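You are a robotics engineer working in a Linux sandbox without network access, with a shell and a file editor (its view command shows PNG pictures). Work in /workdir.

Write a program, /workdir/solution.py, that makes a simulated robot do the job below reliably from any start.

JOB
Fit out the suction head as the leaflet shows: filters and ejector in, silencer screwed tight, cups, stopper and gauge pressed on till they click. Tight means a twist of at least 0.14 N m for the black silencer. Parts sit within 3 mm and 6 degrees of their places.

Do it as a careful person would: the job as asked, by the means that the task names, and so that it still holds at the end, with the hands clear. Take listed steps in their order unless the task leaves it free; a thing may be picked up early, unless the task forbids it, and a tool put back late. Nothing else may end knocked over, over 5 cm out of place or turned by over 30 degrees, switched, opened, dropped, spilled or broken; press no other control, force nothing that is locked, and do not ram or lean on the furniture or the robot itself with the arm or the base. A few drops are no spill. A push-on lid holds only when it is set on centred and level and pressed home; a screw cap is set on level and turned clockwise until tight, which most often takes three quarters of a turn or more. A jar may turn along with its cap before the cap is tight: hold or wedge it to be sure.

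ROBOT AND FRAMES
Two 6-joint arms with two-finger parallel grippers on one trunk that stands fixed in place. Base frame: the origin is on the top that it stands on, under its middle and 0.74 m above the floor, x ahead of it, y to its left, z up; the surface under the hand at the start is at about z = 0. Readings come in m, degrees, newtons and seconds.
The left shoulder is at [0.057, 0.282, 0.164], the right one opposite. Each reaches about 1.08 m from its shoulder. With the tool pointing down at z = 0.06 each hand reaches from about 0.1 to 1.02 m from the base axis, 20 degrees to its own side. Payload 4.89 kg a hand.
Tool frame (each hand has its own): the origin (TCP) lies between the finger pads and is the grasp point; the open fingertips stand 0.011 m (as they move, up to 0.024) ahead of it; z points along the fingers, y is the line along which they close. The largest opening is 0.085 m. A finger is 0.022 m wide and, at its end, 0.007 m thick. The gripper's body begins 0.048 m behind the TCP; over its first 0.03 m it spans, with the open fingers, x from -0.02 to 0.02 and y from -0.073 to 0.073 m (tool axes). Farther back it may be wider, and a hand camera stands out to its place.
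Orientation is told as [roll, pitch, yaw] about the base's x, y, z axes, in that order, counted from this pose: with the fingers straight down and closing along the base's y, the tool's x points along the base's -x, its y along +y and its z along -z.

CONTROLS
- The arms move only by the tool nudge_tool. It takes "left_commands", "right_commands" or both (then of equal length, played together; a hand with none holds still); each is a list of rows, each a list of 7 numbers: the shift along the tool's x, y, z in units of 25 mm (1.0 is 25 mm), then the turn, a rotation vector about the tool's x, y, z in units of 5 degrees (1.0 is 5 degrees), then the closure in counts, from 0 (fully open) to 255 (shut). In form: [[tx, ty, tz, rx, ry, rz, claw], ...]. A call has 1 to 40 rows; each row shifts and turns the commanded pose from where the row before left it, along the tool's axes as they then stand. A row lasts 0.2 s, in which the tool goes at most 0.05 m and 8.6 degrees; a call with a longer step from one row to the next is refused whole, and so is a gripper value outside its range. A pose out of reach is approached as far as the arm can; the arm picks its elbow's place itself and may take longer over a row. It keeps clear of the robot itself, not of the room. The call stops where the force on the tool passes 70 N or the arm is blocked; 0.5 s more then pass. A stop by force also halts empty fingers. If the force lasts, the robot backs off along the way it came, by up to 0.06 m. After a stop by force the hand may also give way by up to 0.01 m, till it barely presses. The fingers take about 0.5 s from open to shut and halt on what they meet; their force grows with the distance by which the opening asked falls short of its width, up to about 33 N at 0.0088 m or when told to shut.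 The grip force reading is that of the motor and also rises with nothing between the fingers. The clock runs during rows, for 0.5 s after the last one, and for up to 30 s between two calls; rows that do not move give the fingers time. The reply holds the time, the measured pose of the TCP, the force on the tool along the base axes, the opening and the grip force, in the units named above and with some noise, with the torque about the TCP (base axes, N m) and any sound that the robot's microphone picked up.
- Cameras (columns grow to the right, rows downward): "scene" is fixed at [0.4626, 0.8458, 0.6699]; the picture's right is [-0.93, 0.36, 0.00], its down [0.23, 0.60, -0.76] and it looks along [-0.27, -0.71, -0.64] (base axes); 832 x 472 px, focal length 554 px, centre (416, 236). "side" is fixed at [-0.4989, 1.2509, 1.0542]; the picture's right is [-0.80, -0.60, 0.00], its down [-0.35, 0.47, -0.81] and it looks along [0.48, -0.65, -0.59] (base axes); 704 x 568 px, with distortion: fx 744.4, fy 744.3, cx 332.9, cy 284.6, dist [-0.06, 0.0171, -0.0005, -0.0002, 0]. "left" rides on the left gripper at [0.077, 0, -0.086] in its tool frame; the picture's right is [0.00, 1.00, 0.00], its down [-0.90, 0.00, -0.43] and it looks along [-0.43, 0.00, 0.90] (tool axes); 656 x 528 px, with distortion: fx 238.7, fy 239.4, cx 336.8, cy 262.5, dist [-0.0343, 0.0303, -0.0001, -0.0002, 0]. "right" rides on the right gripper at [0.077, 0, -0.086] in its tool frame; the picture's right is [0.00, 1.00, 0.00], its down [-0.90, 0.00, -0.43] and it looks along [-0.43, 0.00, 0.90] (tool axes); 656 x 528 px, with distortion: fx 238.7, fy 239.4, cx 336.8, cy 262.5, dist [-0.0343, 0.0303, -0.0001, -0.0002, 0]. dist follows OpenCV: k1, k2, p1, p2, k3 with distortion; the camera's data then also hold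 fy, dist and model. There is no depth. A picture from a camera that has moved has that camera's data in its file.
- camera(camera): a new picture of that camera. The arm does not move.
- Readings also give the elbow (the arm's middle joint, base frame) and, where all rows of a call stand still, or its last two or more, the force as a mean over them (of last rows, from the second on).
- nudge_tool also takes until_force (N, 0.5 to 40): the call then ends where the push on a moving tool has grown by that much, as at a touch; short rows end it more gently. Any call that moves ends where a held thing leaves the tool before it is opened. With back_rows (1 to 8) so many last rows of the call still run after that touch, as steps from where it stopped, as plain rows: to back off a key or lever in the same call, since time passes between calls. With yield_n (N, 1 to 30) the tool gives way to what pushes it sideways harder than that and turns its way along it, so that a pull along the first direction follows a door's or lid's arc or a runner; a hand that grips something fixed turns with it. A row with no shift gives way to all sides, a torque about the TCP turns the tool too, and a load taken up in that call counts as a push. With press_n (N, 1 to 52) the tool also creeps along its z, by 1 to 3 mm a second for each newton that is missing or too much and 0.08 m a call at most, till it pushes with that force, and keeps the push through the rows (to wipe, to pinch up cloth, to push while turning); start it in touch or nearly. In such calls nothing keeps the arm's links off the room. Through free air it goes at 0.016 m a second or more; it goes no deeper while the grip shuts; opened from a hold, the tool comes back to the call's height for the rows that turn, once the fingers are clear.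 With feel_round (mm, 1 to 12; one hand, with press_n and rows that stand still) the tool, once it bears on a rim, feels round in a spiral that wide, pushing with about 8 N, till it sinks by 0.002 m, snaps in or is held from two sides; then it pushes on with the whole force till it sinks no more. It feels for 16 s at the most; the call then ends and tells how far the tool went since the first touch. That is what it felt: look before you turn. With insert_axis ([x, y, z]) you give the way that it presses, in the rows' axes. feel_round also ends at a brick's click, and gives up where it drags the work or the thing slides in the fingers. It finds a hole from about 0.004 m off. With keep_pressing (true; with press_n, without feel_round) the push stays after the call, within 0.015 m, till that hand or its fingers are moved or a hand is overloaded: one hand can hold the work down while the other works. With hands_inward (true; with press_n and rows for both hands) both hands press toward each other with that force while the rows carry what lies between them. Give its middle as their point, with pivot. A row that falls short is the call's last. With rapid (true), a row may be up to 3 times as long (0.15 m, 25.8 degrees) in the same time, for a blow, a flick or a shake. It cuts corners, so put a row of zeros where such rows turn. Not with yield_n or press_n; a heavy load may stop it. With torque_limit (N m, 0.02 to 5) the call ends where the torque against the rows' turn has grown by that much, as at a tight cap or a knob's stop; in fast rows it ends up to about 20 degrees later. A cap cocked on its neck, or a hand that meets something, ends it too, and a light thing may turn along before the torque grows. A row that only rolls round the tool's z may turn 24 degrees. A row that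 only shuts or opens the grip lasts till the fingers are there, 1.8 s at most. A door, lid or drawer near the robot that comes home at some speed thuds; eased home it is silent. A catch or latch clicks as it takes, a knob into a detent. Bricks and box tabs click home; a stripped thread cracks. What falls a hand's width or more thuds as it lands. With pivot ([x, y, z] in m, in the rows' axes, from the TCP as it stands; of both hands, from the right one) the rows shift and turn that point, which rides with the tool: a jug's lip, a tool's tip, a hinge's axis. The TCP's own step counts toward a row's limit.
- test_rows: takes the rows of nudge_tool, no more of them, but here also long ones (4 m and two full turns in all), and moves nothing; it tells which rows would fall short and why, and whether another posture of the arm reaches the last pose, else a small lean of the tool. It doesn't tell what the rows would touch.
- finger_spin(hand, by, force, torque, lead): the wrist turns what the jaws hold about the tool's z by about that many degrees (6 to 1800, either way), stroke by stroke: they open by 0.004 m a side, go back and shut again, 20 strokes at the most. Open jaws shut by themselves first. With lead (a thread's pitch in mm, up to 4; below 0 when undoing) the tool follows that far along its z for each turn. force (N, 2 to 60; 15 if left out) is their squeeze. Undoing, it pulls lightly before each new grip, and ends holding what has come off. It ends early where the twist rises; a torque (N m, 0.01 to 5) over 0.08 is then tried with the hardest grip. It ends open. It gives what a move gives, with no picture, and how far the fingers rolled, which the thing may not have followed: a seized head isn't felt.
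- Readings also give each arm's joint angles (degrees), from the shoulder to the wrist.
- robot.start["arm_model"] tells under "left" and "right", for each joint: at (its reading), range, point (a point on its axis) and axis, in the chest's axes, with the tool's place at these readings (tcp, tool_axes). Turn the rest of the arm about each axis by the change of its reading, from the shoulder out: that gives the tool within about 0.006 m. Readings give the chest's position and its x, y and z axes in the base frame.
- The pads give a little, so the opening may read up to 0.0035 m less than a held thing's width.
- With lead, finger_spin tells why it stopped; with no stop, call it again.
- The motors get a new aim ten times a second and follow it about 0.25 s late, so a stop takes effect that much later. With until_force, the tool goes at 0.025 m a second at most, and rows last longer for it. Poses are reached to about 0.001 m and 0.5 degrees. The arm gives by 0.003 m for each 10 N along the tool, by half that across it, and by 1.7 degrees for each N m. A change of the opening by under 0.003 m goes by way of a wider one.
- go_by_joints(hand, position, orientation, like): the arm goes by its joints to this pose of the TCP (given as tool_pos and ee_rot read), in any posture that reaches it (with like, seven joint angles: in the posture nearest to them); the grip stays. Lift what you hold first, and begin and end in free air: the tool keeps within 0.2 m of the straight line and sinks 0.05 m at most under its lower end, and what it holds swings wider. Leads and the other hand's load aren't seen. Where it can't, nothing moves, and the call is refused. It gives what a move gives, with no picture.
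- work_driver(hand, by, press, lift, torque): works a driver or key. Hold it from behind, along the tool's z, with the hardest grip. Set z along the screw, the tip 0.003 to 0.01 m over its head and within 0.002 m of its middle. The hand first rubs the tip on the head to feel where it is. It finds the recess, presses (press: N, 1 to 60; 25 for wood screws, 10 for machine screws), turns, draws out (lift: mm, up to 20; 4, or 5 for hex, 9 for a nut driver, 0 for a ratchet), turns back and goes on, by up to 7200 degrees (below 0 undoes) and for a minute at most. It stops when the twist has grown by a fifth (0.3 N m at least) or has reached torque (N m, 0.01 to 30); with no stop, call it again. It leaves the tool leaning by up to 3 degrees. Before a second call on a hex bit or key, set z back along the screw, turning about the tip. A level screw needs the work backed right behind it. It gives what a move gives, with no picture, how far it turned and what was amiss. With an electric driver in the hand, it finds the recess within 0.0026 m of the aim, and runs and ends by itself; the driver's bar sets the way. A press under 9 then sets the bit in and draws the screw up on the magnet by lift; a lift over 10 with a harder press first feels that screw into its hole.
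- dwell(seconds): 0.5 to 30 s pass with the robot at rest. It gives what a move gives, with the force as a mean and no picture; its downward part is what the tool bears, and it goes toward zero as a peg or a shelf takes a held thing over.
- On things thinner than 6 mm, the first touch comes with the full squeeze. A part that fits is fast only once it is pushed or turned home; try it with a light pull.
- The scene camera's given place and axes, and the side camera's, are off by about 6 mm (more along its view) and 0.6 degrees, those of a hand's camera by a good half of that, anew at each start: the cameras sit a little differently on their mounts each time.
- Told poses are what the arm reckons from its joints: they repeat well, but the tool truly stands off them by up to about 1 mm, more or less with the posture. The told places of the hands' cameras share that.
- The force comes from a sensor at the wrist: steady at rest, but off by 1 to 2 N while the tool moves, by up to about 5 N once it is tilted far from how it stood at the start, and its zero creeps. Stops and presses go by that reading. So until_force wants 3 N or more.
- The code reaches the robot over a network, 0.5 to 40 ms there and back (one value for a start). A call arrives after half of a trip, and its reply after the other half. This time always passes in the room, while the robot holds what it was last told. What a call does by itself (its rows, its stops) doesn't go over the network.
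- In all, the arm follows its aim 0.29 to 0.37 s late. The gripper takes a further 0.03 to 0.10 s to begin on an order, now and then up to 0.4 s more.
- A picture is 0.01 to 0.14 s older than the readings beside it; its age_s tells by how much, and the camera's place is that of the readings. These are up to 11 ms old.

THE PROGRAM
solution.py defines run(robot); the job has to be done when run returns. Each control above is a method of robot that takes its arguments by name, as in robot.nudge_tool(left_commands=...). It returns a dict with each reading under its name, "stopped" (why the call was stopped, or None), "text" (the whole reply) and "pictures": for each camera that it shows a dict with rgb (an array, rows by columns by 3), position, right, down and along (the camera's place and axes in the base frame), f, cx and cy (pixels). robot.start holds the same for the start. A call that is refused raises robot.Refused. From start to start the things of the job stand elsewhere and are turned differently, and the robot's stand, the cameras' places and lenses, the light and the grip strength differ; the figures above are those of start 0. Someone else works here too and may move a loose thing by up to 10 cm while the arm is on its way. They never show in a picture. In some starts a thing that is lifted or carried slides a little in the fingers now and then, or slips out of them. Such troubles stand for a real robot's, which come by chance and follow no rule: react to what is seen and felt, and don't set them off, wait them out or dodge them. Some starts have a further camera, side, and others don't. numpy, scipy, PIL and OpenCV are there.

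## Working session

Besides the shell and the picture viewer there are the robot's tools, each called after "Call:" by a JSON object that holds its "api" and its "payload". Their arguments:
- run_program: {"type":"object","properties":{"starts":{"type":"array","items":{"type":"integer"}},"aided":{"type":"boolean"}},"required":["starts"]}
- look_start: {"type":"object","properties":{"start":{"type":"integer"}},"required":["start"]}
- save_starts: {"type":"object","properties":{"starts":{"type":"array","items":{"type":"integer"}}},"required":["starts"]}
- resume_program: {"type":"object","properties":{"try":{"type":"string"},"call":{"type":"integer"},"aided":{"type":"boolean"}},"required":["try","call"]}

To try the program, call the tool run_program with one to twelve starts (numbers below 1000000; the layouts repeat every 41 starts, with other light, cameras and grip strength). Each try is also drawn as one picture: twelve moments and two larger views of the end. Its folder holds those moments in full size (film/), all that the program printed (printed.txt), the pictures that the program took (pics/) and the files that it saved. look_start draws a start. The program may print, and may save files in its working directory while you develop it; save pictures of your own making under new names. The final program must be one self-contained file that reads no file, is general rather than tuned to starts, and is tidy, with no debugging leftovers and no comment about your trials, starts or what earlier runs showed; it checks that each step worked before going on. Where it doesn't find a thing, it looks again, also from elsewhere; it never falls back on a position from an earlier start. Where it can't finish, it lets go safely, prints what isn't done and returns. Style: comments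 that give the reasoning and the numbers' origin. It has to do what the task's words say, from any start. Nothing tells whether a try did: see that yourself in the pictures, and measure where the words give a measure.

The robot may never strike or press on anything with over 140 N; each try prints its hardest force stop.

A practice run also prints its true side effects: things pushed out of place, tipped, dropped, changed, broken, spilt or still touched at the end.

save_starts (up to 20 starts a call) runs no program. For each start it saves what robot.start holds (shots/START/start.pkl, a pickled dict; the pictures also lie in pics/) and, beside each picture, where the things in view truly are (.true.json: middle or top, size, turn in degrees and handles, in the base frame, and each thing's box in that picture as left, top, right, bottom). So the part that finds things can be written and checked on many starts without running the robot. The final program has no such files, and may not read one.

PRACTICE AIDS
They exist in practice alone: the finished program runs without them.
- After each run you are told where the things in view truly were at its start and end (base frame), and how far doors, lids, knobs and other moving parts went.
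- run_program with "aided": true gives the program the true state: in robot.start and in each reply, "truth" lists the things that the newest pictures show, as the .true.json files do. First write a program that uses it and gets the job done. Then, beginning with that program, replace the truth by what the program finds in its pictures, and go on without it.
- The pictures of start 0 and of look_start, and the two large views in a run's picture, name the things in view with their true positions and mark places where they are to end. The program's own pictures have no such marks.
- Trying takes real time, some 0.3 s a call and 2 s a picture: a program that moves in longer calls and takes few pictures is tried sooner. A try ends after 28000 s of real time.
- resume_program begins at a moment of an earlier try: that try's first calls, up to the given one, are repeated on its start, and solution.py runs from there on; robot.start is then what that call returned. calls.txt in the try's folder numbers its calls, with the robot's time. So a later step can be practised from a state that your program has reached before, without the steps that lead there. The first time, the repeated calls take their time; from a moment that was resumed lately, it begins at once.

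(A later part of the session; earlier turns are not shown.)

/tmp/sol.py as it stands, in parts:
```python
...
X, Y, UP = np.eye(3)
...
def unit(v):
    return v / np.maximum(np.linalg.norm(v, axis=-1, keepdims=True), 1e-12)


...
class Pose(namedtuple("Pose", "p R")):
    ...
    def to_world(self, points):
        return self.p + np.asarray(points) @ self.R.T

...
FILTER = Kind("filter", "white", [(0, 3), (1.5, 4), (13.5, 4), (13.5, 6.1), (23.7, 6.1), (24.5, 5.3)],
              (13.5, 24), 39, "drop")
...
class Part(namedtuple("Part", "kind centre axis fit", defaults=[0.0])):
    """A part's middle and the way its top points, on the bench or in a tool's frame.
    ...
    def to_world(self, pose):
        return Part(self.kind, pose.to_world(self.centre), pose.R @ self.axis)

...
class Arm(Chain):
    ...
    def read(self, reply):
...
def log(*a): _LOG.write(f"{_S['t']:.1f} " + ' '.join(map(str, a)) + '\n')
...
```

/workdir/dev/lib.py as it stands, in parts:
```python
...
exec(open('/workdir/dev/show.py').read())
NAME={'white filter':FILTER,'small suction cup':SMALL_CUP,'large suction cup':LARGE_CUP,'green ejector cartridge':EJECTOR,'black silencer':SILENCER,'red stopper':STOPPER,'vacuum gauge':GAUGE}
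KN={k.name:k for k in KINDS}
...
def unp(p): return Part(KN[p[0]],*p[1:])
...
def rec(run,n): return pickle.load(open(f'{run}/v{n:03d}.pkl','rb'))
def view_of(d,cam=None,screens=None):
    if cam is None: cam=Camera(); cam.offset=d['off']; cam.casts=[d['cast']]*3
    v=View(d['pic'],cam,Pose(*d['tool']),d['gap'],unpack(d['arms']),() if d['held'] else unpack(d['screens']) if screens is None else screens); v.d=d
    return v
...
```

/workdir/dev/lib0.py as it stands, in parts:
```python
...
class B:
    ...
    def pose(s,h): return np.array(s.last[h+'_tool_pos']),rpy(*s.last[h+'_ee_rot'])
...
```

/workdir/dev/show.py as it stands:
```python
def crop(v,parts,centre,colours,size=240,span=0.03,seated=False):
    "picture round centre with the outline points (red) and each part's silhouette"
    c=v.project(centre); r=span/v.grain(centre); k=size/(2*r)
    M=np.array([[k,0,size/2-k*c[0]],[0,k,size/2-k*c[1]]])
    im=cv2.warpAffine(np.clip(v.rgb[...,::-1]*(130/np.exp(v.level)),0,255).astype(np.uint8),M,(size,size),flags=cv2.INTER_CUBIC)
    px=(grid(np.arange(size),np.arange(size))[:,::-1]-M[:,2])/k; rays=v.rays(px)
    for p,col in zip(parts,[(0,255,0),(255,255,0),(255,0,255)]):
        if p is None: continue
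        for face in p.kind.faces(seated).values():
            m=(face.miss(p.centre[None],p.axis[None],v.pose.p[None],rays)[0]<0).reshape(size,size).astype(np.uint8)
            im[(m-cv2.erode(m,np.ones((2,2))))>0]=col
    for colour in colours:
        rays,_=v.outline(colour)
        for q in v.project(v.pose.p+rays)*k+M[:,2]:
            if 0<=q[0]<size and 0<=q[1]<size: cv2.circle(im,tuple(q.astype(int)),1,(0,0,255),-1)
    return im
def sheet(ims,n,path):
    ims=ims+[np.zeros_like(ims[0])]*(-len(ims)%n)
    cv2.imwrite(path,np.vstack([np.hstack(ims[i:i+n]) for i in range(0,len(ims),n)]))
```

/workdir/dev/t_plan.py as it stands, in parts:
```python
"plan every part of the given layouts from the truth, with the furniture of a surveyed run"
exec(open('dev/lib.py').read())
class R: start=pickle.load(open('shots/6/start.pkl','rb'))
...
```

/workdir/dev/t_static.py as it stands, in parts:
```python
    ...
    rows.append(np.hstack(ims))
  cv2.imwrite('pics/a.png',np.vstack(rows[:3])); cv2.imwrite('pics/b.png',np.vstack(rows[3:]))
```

```bash
cd /workdir; cat > dev/lg.sh <<'E'
#!/bin/bash
# lg.sh run t0 t1 [v]: the log between two times; v adds the robot calls
awk -v a=$2 -v b=$3 '$1>=a && $1<=b' $1/log.txt | grep -v -E "SEEN|camera [0-9]" | { if [ "$4" = v ]; then grep -v "travel<"; else grep -v -E "^[0-9.]+   #"; fi; } | sed -e "s/the force on the tool changed by as much as was asked.*/TOUCH/" -e 's/stopped in row \([0-9]*\) ([a-z]* hand):/row\1/' -e 's/<fit_one//' | cut -c1-${W:-210}
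E
chmod +x dev/lg.sh; dev/lg.sh runs/011_start0 100 320; echo; dev/lg.sh runs/011_start0 178 200 v
```

```text
130.9 CAND filter (375.4,-366.8,12.1) T0 h0 f0.41
136.4 CAND filter (241.6,-260.3,12.0) T0 h0 f0.28
144.2 INSP filter (240.5,-269.1,9.5) T44 h89 f0.35 err(-0.5,-6.1,-2.5) trueT0
144.2 PLAN right cost2.6 lean-15 hold(1.7,0.0,27.8) play14 goal 3
160.5 HOLD filter moved (1.3,-0.0,4.8) 15.0deg was err(-0.9,-2.4,-6.5) trueT44 now err(-0.9,-2.4,-11.5) trueT44 T15
168.3 SITS False 3 1 filter (256.4,45.2,48.2) T0 h125 f0.46 vs seat (-0.4,-0.2,-3.0) seat err(-2.2,-6.6,-5.7) trueT79
171.6 SITS True 3 2 filter (256.7,44.9,50.3) T1 h164 f0.42 vs seat (-0.1,-0.5,-0.9) seat err(-2.2,-6.6,-5.7) trueT79
171.6 CAND filter (357.3,1.7,12.0) T0 h0 f0.29
176.1 INSP filter (364.6,2.1,8.9) T44 h177 f0.40 err(5.6,-0.9,-3.1) trueT0
176.1 PLAN right cost3.5 lean30 hold(-3.2,0.0,27.1) play14 goal 4
190.9 HOLD filter moved (-1.2,0.0,7.8) 18.0deg was err(1.1,1.4,-6.1) trueT44 now err(-0.9,-0.6,-13.4) trueT44 T18
198.9 SITS False 4 1 filter (313.0,45.4,54.1) T0 h109 f0.02 vs seat (0.3,0.2,2.9) seat err(53.8,-6.8,-5.7) trueT79
203.1 SITS False 4 2 filter (312.3,45.6,43.2) T0 h147 f0.00 vs seat (-0.5,0.4,-8.1) seat err(53.8,-6.8,-5.7) trueT79
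203.1 PRINT Setback: the filter does not sit in its place.
205.4 CAND filter (388.3,29.4,12.1) T0 h0 f0.42
209.0 INSP filter (389.3,29.3,12.0) T0 h0 f0.32 err(-0.7,-0.7,0.0) trueT0
209.0 PLAN right cost1.4 lean0 hold(0.0,0.0,26.5) play14 goal 4
222.5 HOLD filter moved (1.0,0.0,2.2) -11.3deg was err(-1.2,-0.2,-0.4) trueT0 now err(-1.8,-0.9,-2.6) trueT0 T11
232.4 SITS False 4 1 filter (312.8,45.1,48.5) T0 h-71 f0.45 vs seat (0.1,-0.1,-2.8) seat err(-0.2,-0.8,0.3) trueT0
235.8 SITS False 4 2 filter (312.4,45.3,48.4) T1 h-145 f0.54 vs seat (-0.4,0.1,-2.9) seat err(-0.2,-0.8,0.3) trueT0
235.8 PRINT Setback: the filter does not sit in its place.
237.9 CAND filter (312.2,45.3,46.4) T0 h0 f0.47
244.3 INSP filter (312.3,45.3,46.8) T0 h0 f0.58 err(-0.7,-0.7,-4.2) trueT0
244.3 PLAN none
244.3 PRINT Setback: there is no way to grip that filter.
256.9 CAND filter (152.5,-126.2,12.0) T0 h0 f0.26
261.4 INSP filter (150.8,-128.7,11.9) T0 h0 f0.32 err(-0.2,-1.7,-0.1) trueT0
261.4 PLAN right cost4.6 lean-15 hold(-2.3,0.0,27.8) play14 goal 4
273.7 PRINT Setback: the filter cannot be put there as it is held.
276.5 HOLD filter moved (1.1,-0.0,4.5) 21.5deg was err(-1.2,0.6,-0.0) trueT1 now err(-1.0,0.6,-4.7) trueT1 T22
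284.7 CAND filter (200.0,-140.0,12.2) T0 h0 f1.00
289.2 INSP filter (229.3,-140.5,9.9) T176 h40 f0.31 err(-0.7,-0.5,-2.1) trueT180
289.2 PLAN none
289.2 PRINT Setback: there is no way to grip that filter.
298.9 CAND filter (229.3,-140.5,9.9) T176 h40 f0.31
305.4 CAND filter (312.3,45.3,46.8) T0 h0 f0.58
316.1 INSP filter (312.6,45.1,46.9) T0 h0 f0.55 err(-0.4,-0.9,-4.1) trueT0
316.1 PLAN none
316.1 PRINT Setback: there is no way to grip that filter.

184.8   #142 feel<pick r n11 {'until_force': 5} (354.3,1.5,35.0) [0.0, -14.3, -3.1] F [0.0, -0.2, 0.1] gap26.1   
185.8   #143 set_fingers<pick r n1  (354.3,1.5,35.2) [0.0, -14.3, -3.1] F [0.5, 0.1, 0.4] gap12.5   
188.0   #144 slide<pick r n8  (354.5,2.7,135.9) [0.0, -14.3, -3.1] F [0.5, -0.5, -0.6] gap12.5   
190.9 HOLD filter moved (-1.2,0.0,7.8) 18.0deg was err(1.1,1.4,-6.1) trueT44 now err(-0.9,-0.6,-13.4) trueT44 T18
193.3   #148 slide<insert r n8  (329.3,61.5,94.3) [-0.1, 47.8, 45.1] F [0.4, 0.6, 0.8] gap12.5   
196.1   #149 feel<insert r n11 {'until_force': 4} (329.6,61.5,76.0) [-0.4, 48.3, 44.4] F [0.6, 0.8, 0.9] gap12.5   
197.1   #150 set_fingers<let_go<insert r n1  (329.6,61.5,75.9) [-0.4, 48.3, 44.4] F [0.1, 0.1, 1.2] gap20.0   
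198.9   #151 slide<let_go<insert r n6  (330.0,61.8,139.5) [-0.4, 48.3, 44.4] F [0.3, 0.0, 0.5] gap20.0   
198.9 SITS False 4 1 filter (313.0,45.4,54.1) T0 h109 f0.02 vs seat (0.3,0.2,2.9) seat err(53.8,-6.8,-5.7) trueT79
```

```bash
cd /workdir; export OMP_NUM_THREADS=1; cat > /tmp/t.py <<'E'
exec(open('dev/lib.py').read())
ims=[]
for run,hi in (('runs/011_start0',54),('runs/011_start6',44)):
  for n in range(28,hi):
    d=rec(run,n)
    if 'survey' in d['stack']: continue
    v=view_of(d); T=[t for t in d['truth'] if t['name']=='white filter']
    if not T: continue
    tool=v.tool.to_world([0,0,0.03]) if d['held'] or 'look_at' not in d['stack'] else v.pose.p+0.17*unit(v.tool.R@np.array([-0.24,0,0.97]))
    t=min(T,key=lambda t:np.linalg.norm(t['centre']-tool)); c=np.array(t['centre'])
    P=[unp(d['held']).to_world(v.tool)] if d['held'] else [Part(FILTER,c,UP)] if t['tilt']<3 else []
    im=crop(v,P,c,['white'],size=192,span=0.026); cv2.putText(im,f"{n} {d['stack'][-3][:8]} T{t['tilt']}",(2,12),0,0.4,(0,255,255)); ims.append(im)
sheet(ims,10,'pics/a.png')
E
python /tmp/t.py
```

```text
(no output)
```

View /workdir/pics/a.png

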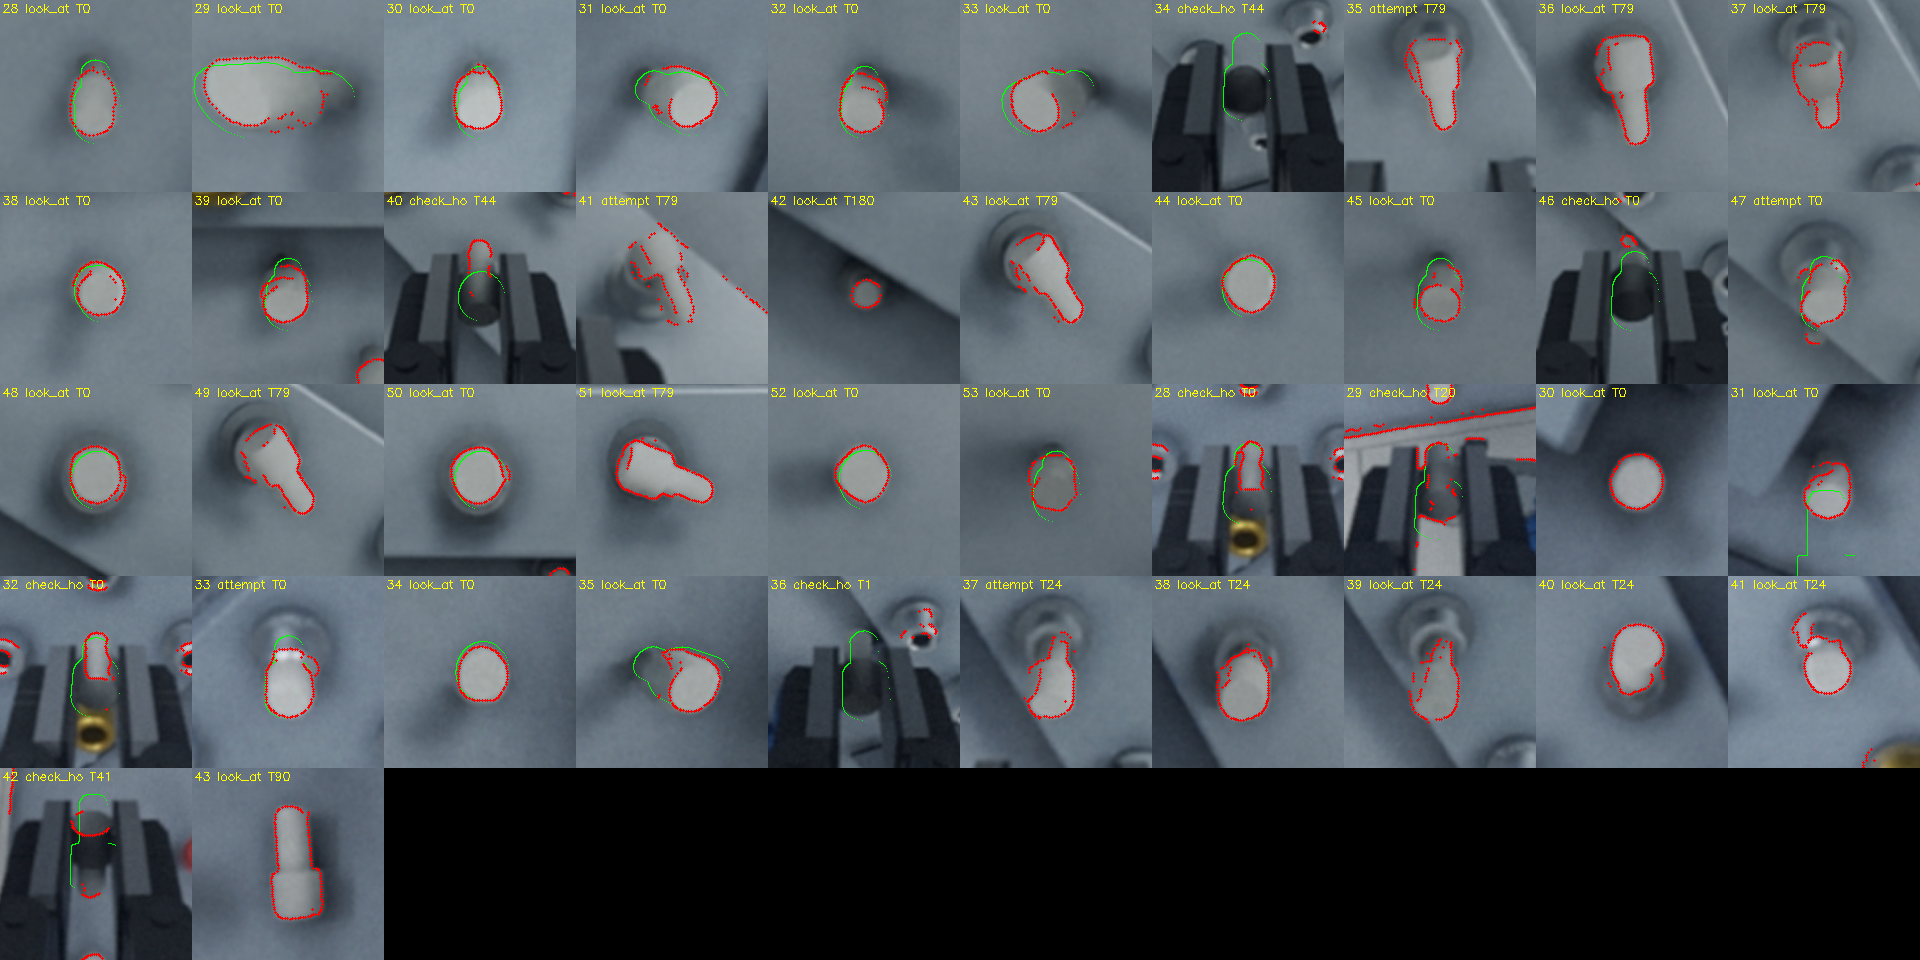

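```bash
cd /workdir && wc -l src/*.py dev/* && cat src/a_model.py
```

```text
   357 src/a_model.py
   470 src/b_vision.py
   226 src/c_arm.py
   123 src/d_plan.py
   137 src/e_bench.py
   378 src/f_job.py
     5 dev/build.sh
    15 dev/closeups.py
     8 dev/crops.py
    15 dev/e1.py
    22 dev/e2.py
    33 dev/e3.py
    30 dev/e4.py
    42 dev/e5.py
    30 dev/e6.py
    36 dev/kin0.py
    86 dev/layer.py
     3 dev/lg.sh
    44 dev/lib.py
    48 dev/lib0.py
    21 dev/lib1.py
    10 dev/list.py
    11 dev/mont.py
    10 dev/sheet.py
    19 dev/show.py
    20 dev/t1.py
    11 dev/t2.py
    11 dev/t3.py
    26 dev/t4.py
    45 dev/t_head.py
    31 dev/t_parts.py
    27 dev/t_plan.py
    41 dev/t_static.py
     5 dev/t_survey.py
    23 dev/vis0.py
  2419 total
"""Fit out the suction head: filters, cups, ejector, silencer, stopper and gauge.

The hand cameras survey the bench and are calibrated on the head's bores. Every part is a
solid of revolution, so its pose follows from its outline in two close pictures. A planner
picks arm and grip so that both the pick and the fitting are reachable and clear; a part
that cannot be fitted from the way it lies is set down another way first. Each fitting is
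checked by feel and by sight before the next begins.

Lengths are in metres and angles in degrees. Tables of sizes are in millimetres.
"""
import functools
import itertools
from collections import namedtuple

import cv2
import numpy as np
from scipy.ndimage import grey_opening, map_coordinates, maximum_filter
from scipy.optimize import least_squares
from scipy.spatial.transform import Rotation

MM = 0.001
X, Y, UP = np.eye(3)


# ------------------------------------------------------------------ geometry

def unit(v):
    return v / np.maximum(np.linalg.norm(v, axis=-1, keepdims=True), 1e-12)


def turn(axis, degrees):
    return Rotation.from_rotvec(axis * np.radians(degrees)).as_matrix()


def angle(a, b):
    return np.degrees(np.arccos(np.clip(a @ b, -1, 1)))


def heading(degrees):
    return np.array([np.cos(np.radians(degrees)), np.sin(np.radians(degrees)), 0])


def across(axis):
    """A direction square to axis: the one nearest to y, unless axis itself is near y."""
    hint = Y if abs(axis[1]) < 0.8 else X
    return unit(hint - axis * (hint @ axis))


def grid(*axes):
    return np.stack(np.meshgrid(*axes, indexing="ij"), -1).reshape(-1, len(axes))


def ring(radius, count, height=0.0):
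    return np.array([radius * heading(360 * i / count) + height * UP for i in range(count)])


class Pose(namedtuple("Pose", "p R")):
    """A position and the axes that go with it, as the columns of R."""

    def to_world(self, points):
        return self.p + np.asarray(points) @ self.R.T

    def to_local(self, points):
        return (np.asarray(points) - self.p) @ self.R

    def moved(self, shift):
        return Pose(self.p + shift, self.R)


def on_bench(x, y, yaw):
    return Pose(np.array([x, y, 0.0]), turn(UP, yaw))


class Solid:
    """An obstacle: a box, or a cylinder about its own z, given by its half sizes."""

    def __init__(self, pose, half, is_round=False):
        self.pose, self.half, self.is_round = pose, np.asarray(half, float), is_round
        self.corner = self.half[[0, 0, 1]] if is_round else self.half
        self.extent = np.abs(pose.R) @ self.corner      # its half sizes along the base's axes

    def distance(self, points):
        q = np.abs(self.pose.to_local(points))
        if self.is_round:
            q = np.stack([np.hypot(q[..., 0], q[..., 1]), q[..., 2]], -1)
        q = q - self.half
        return np.linalg.norm(np.maximum(q, 0), axis=-1) + np.minimum(q.max(-1), 0)

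    def meets(self, eye, rays, margin):
        """Which of the lines of sight pass through it, or within the margin."""
        half = self.corner + margin
        start, way = self.pose.to_local(eye), rays @ self.pose.R + 1e-12
        first, second = (-half - start) / way, (half - start) / way
        enters, leaves = np.minimum(first, second).max(1), np.maximum(first, second).min(1)
        hit = (enters < leaves) & (leaves > 0)
        if self.is_round:
            nearest = np.clip(-way[:, :2] @ start[:2] / (way[:, :2] ** 2).sum(1), enters, leaves)
            hit &= np.linalg.norm(start[:2] + nearest[:, None] * way[:, :2], axis=1) < half[0]
        return hit


def clearance(solids, points, limit):
    """Each point's distance from the bench and the nearest solid, counted up to the limit."""
    flat = points.reshape(-1, 3)
    low, high = flat.min(0) - limit, flat.max(0) + limit
    least = np.minimum(points[..., 2], limit)
    for solid in solids:
        if (np.abs(solid.pose.p - (low + high) / 2) < solid.extent + (high - low) / 2).all():
            least = np.minimum(least, solid.distance(points))
    return least


def box(frame, low, high):
    low, high = np.array(low) * MM, np.array(high) * MM
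    return Solid(Pose(frame.to_world((low + high) / 2), frame.R), (high - low) / 2)


def rod(start, end, radius):
    axis = unit(end - start)
    side = across(axis)
    pose = Pose((start + end) / 2, np.column_stack([np.cross(side, axis), side, axis]))
    return Solid(pose, [radius, np.linalg.norm(end - start) / 2], True)


# --------------------------------------------------------------------- parts

class Silhouette:
    """By how much a line of sight misses a solid of revolution (below 0: it hits).

    That depends only on the line's angle to the axis and on its offset from the solid's
    middle, along and across the axis, so it is tabulated once.
    """
    CELL, HALF, STEP = 0.25 * MM, 140, 3

    def __init__(self, profile, middle, one_sided=False):
        around = ring(1, 48)
        layers = []
        for tilt in np.radians(np.arange(0, 181, self.STEP)):
            rims = [np.column_stack([r * around[:, 1], (h - middle) * np.sin(tilt)
                                     + r * around[:, 0] * np.cos(tilt)]) for h, r in profile]
            # Drawn twice as fine as the table, with four more bits for the corners.
            mask = np.zeros((4 * self.HALF + 1,) * 2, np.uint8)
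            for pair in zip(rims, rims[1:]):
                corners = np.round((np.vstack(pair) / self.CELL + self.HALF) * 32)
                cv2.fillConvexPoly(mask, cv2.convexHull(corners.astype(np.int32)), 1, shift=4)
            signed = (cv2.distanceTransform(1 - mask, cv2.DIST_L2, cv2.DIST_MASK_PRECISE)
                      - cv2.distanceTransform(mask, cv2.DIST_L2, cv2.DIST_MASK_PRECISE) + mask)
            layers.append(signed[::2, 2 * self.HALF::2] * self.CELL / 2
                          + (one_sided and tilt > np.pi / 2))
        self.table = np.array(layers, np.float32)

    def miss(self, centres, axes, eyes, rays):
        """One row for each pose (centres, axes), one column for each line (eyes, rays)."""
        offset = eyes - centres[:, None]
        offset = offset - (offset * rays).sum(-1, keepdims=True) * rays
        cos = np.clip(-axes @ rays.T, -0.999999, 0.999999)
        along = np.einsum("pnk,pk->pn", offset, axes) / np.sqrt(1 - cos ** 2)
        aside = np.sqrt(np.maximum((offset ** 2).sum(-1) - along ** 2, 0))
        index = [np.degrees(np.arccos(cos)) / self.STEP,
                 along / self.CELL + self.HALF, aside / self.CELL]
        return map_coordinates(self.table, index, order=1, mode="nearest")


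class Kind:
    """A kind of part.

    profile: (height, radius) from the end that meets the head to the top.
    grip:    the heights between which the pads may hold it.
    seat:    the height of its foot over the bench once it is home.
    fixing:  "drop" (it lies in its bore), "click" or "screw".
    """

    def __init__(self, name, colour, profile, grip, seat, fixing, dial=None):
        self.name, self.colour, self.fixing = name, colour, fixing
        self.profile = np.array(profile) * MM
        self.length = self.profile[-1, 0]
        self.grip, self.seat = np.array(grip) * MM, seat * MM
        self.width = 2 * max(r for h, r in self.profile if h >= self.grip[0])
        self.radius = np.hypot(*(self.profile - [self.length / 2, 0]).T).max()
        self.dial = dial
        self.cache = {}

    def faces(self, seated=False):
        """The outlines that the part shows, by colour. A stem is hidden once it is in."""
        hidden = seated and self.profile[0, 1] < 6 * MM
        if hidden not in self.cache:
            profile, middle = self.profile, self.length / 2
            if hidden:
                cut = PORT_TOP - self.seat
                profile = np.vstack([[cut, np.interp(cut, *profile.T)], profile[profile[:, 0] > cut]])
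            faces = {}
            if self.dial:
                profile = profile[profile[:, 1] > self.width / 4]
                faces["white"] = Silhouette([(self.length, self.dial * MM)] * 2, middle, True)
            self.cache[hidden] = {self.colour: Silhouette(profile, middle), **faces}
        return self.cache[hidden]


# Sizes as measured on the parts in side view, and seats as felt with each part pressed home.
FILTER = Kind("filter", "white", [(0, 3), (1.5, 4), (13.5, 4), (13.5, 6.1), (23.7, 6.1), (24.5, 5.3)],
              (13.5, 24), 39, "drop")
SMALL_CUP = Kind("small cup", "orange", [(0, 10.8), (0.7, 11.3), (12, 11.3), (15, 12), (18.5, 11.3),
                                         (22, 12), (26, 11.3), (32.3, 13.4), (33, 13.4)],
                 (14, 33), 41, "click")
LARGE_CUP = Kind("large cup", "blue", [(0, 10.8), (0.7, 11.3), (12, 11.3), (15, 15.7), (18.5, 12.7),
                                       (22, 15.7), (26, 12.7), (32.3, 17.4), (33, 17.4)],
                 (14, 33), 41, "click")
EJECTOR = Kind("ejector", "green", [(0, 3.8), (2, 5.4), (20.5, 5.4), (21.2, 4.8), (22.8, 4.8),
                                    (23.5, 5.4), (35.2, 5.4), (36, 4.7)], (18, 35), 36, "drop")
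SILENCER = Kind("silencer", "black", [(0, 13), (1.2, 14.3), (13, 14.3), (13.5, 13.5), (36, 13.5),
                                      (38, 11.8)], (8, 36), 41, "screw")
STOPPER = Kind("stopper", "red", [(0, 2.8), (1.5, 3.8), (12, 3.8), (12, 7.9), (25.2, 7.9), (26, 7.1)],
               (12, 25), 38, "click")
GAUGE = Kind("gauge", "black", [(0, 2.8), (1.5, 3.8), (12, 3.8), (12, 6.8), (16, 6.8), (16, 18.3),
                                (17.7, 19.9), (32, 19.9), (33, 19.2)], (18, 32), 38.5, "click", dial=18)
KINDS = (FILTER, SMALL_CUP, LARGE_CUP, EJECTOR, SILENCER, STOPPER, GAUGE)


class Part(namedtuple("Part", "kind centre axis fit", defaults=[0.0])):
    """A part's middle and the way its top points, on the bench or in a tool's frame.

    fit tells how well that matched the pictures, from 0 to 1.
    """

    def at(self, height):
        return self.centre + (height - self.kind.length / 2) * self.axis

    def moved(self, shift):
        return self._replace(centre=self.centre + shift)

    def rims(self):
        """Points on its edges."""
        side = across(self.axis)
        around = ring(1, 12) @ [side, np.cross(self.axis, side), self.axis]
        return np.vstack([self.at(h) + r * around for h, r in self.kind.profile])

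    def to_world(self, pose):
        return Part(self.kind, pose.to_world(self.centre), pose.R @ self.axis)

    def to_local(self, pose):
        return Part(self.kind, pose.to_local(self.centre), self.axis @ pose.R)

    def solids(self):
        """Two cylinders: its lower end, and the rest from where it widens."""
        h, r = self.kind.profile.T
        split = max(h[r > 0.85 * r.max()].min() - 2 * MM, 2 * MM)
        return [rod(self.at(0), self.at(split), r[h <= max(split, 2 * MM)].max()),
                rod(self.at(split), self.at(self.kind.length), r.max())]

    def contains(self, point):
        return (np.linalg.norm(point - self.centre) < self.kind.radius + 2 * MM
                and any(solid.distance(point) < 2 * MM for solid in self.solids()))


def resting(kind, place, axis=UP):
    """The part with its middle over that place and its lowest point at that height."""
    part = Part(kind, place, axis)
    return part.moved((place[2] - part.rims()[:, 2].min()) * UP)


# ----------------------------------------------------------------- the bench

# The head's ports from its middle, as measured: x, y, height at which the dark of the bore
# begins under its chamfer, radius of the bore, outer radius.
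PORTS = np.array([(0, -115.2, 46, 4.4, 9.8), (-27.6, -58.5, 46, 4.4, 9.8), (26.8, -58.5, 49, 6.3, 10.3)]
                 + [(x, y, 48, 4.6, 8.2) for y in (0, 59.3, 118.6) for x in (-28, 28)]) * MM
END_PORT, PLAIN_PORT, BRASS_PORT = 0, 1, 2
TRAY_TOP, PLATE_TOP, PORT_TOP = 6 * MM, 34 * MM, 50 * MM

# The leaflet's steps in their order: each kind, and the ports that take it.
STEPS = ((FILTER, (3, 4, 5, 6, 7, 8)), (SMALL_CUP, (5, 6)), (LARGE_CUP, (3, 4, 7, 8)),
         (EJECTOR, (BRASS_PORT,)), (SILENCER, (BRASS_PORT,)),
         (STOPPER, (PLAIN_PORT,)), (GAUGE, (END_PORT,)))
COUNTS = {kind: len(ports) for kind, ports in STEPS}

# The two trays as measured: half sizes, then x, y, radius and top of each socket or peg.
SOCKET_TRAY = ((80.5, 102.5), [(x, y, 10, 21) for x in (0, -47) for y in (85, 40, -4.5, -66.5)]
               + [(55, 40, 10, 21), (55, -50, 6.5, 15)])
PEG_TRAY = ((62, 89.5), [(x, y, 6.5, 15) for x in (-34, 34) for y in (-62, 0, 62)])
BIN_HALF, BIN_TOP = np.array([118, 72]), 128
LEAFLET_HALF, LEAFLET_TOP = 210, np.array([193, 0, 265])    # its top edge from its foot

# The robot's own fixed parts as measured: the mast's foot, bar and pole, and the arms' feet.
BASE = Pose(np.zeros(3), np.eye(3))
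TRUNK = [rod(0 * UP, 0.075 * UP, 0.05), box(BASE, (-130, -25, 0), (70, 25, 110)),
         rod(np.array([-0.01, 0, 0.1]), np.array([-0.17, 0, 0.9]), 0.02)]
TRUNK += [rod(np.array([0.06, y, 0]), np.array([0.06, y, 0.1]), 0.078) for y in (-0.42, 0.42)]


def head_solids(head):
    solids = [box(head, (-48, -138, 0), (48, 145, PLATE_TOP / MM))]
    solids += [box(head, (-74, y - 15, 0), (74, y + 15, 19)) for y in (-96, 104)]     # clamps
    return solids + [rod(head.to_world([x, y, PLATE_TOP]), head.to_world([x, y, PORT_TOP]), r)
                     for x, y, _, _, r in PORTS]


def wall_solids(head):
    """The head is clamped to the bench, so the walls stand at fixed distances from it."""
    frame = on_bench(*head.p[:2], 0)
    return [box(frame, (450, -900, 0), (550, 900, 1500)), box(frame, (-900, -920, 0), (550, -820, 1500))]


def tray_solids(pose, tray):
    (x, y), pegs = tray
    return [box(pose, (-x, -y, 0), (x, y, TRAY_TOP / MM))] + [
        rod(pose.to_world([x, y, 0]), pose.to_world([x, y, top]), r) for x, y, r, top in np.array(pegs) * MM]


def leaflet_solids(pose):
    """A block whose front is the sheet, deep enough to take in the stand behind it."""
    lean = Pose(pose.p, pose.R @ turn(Y, angle(unit(LEAFLET_TOP), UP)))
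    return [box(lean, (-2, -LEAFLET_HALF - 4, 0), (250, LEAFLET_HALF + 4, np.linalg.norm(LEAFLET_TOP) + 4))]


# --------------------------------------------------------------- the gripper

LENS = np.array([0.077, 0, -0.086])


def tip_reach(gap):
    """How far the fingertips stand ahead of the TCP: they swing on 57.5 mm links."""
    return np.sqrt(57.5 ** 2 - (gap / MM / 2 - 5.7) ** 2) * MM - 33 * MM


def finger_boxes(gap):
    """Low and high corners (tool frame, as measured) of pads, their backs and the links."""
    half, tip = gap / MM / 2, tip_reach(gap) / MM
    one = [((-11, half, tip - 8), (11, half + 7.5, tip)),
           ((-11, half, tip - 38), (11, half + 13, tip - 7)),
           ((-14, half, tip - 47), (14, half + 16, tip - 38)),
           ((-20, half, tip - 75), (20, half + 32, tip - 47))]
    return one + [((a[0], -b[1], a[2]), (b[0], -a[1], b[2])) for a, b in one]


# The palm, the links' roots, the camera with its stem, and the box opposite it.
PALM_BOXES = [((-27, -38, -100), (20, 38, -44)), ((-14, -72, -95), (14, 72, -62)),
              ((65, -15, -119), (102, 15, -83)), ((35, -7, -126), (70, 7, -100)),
              ((-56, -18, -123), (-30, 18, -83))]


def edge_points(boxes, spacing):
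    """Points along the boxes' edges. All obstacles are too thick to pass between those."""
    points = []
    for low, high in boxes:
        counts = np.ceil(np.subtract(high, low) / spacing).astype(int) + 1
        lattice = grid(*map(np.linspace, low, high, counts))
        points.append(lattice[((lattice == low) | (lattice == high)).sum(1) >= 2])
    return np.vstack(points) * MM


@functools.lru_cache(64)
def finger_points(gap):
    boxes = finger_boxes(gap)
    return np.vstack([edge_points(boxes[0::4] + boxes[1::4], 6), edge_points(boxes[2::4] + boxes[3::4], 14)])


PALM = edge_points(PALM_BOXES, 20)
```

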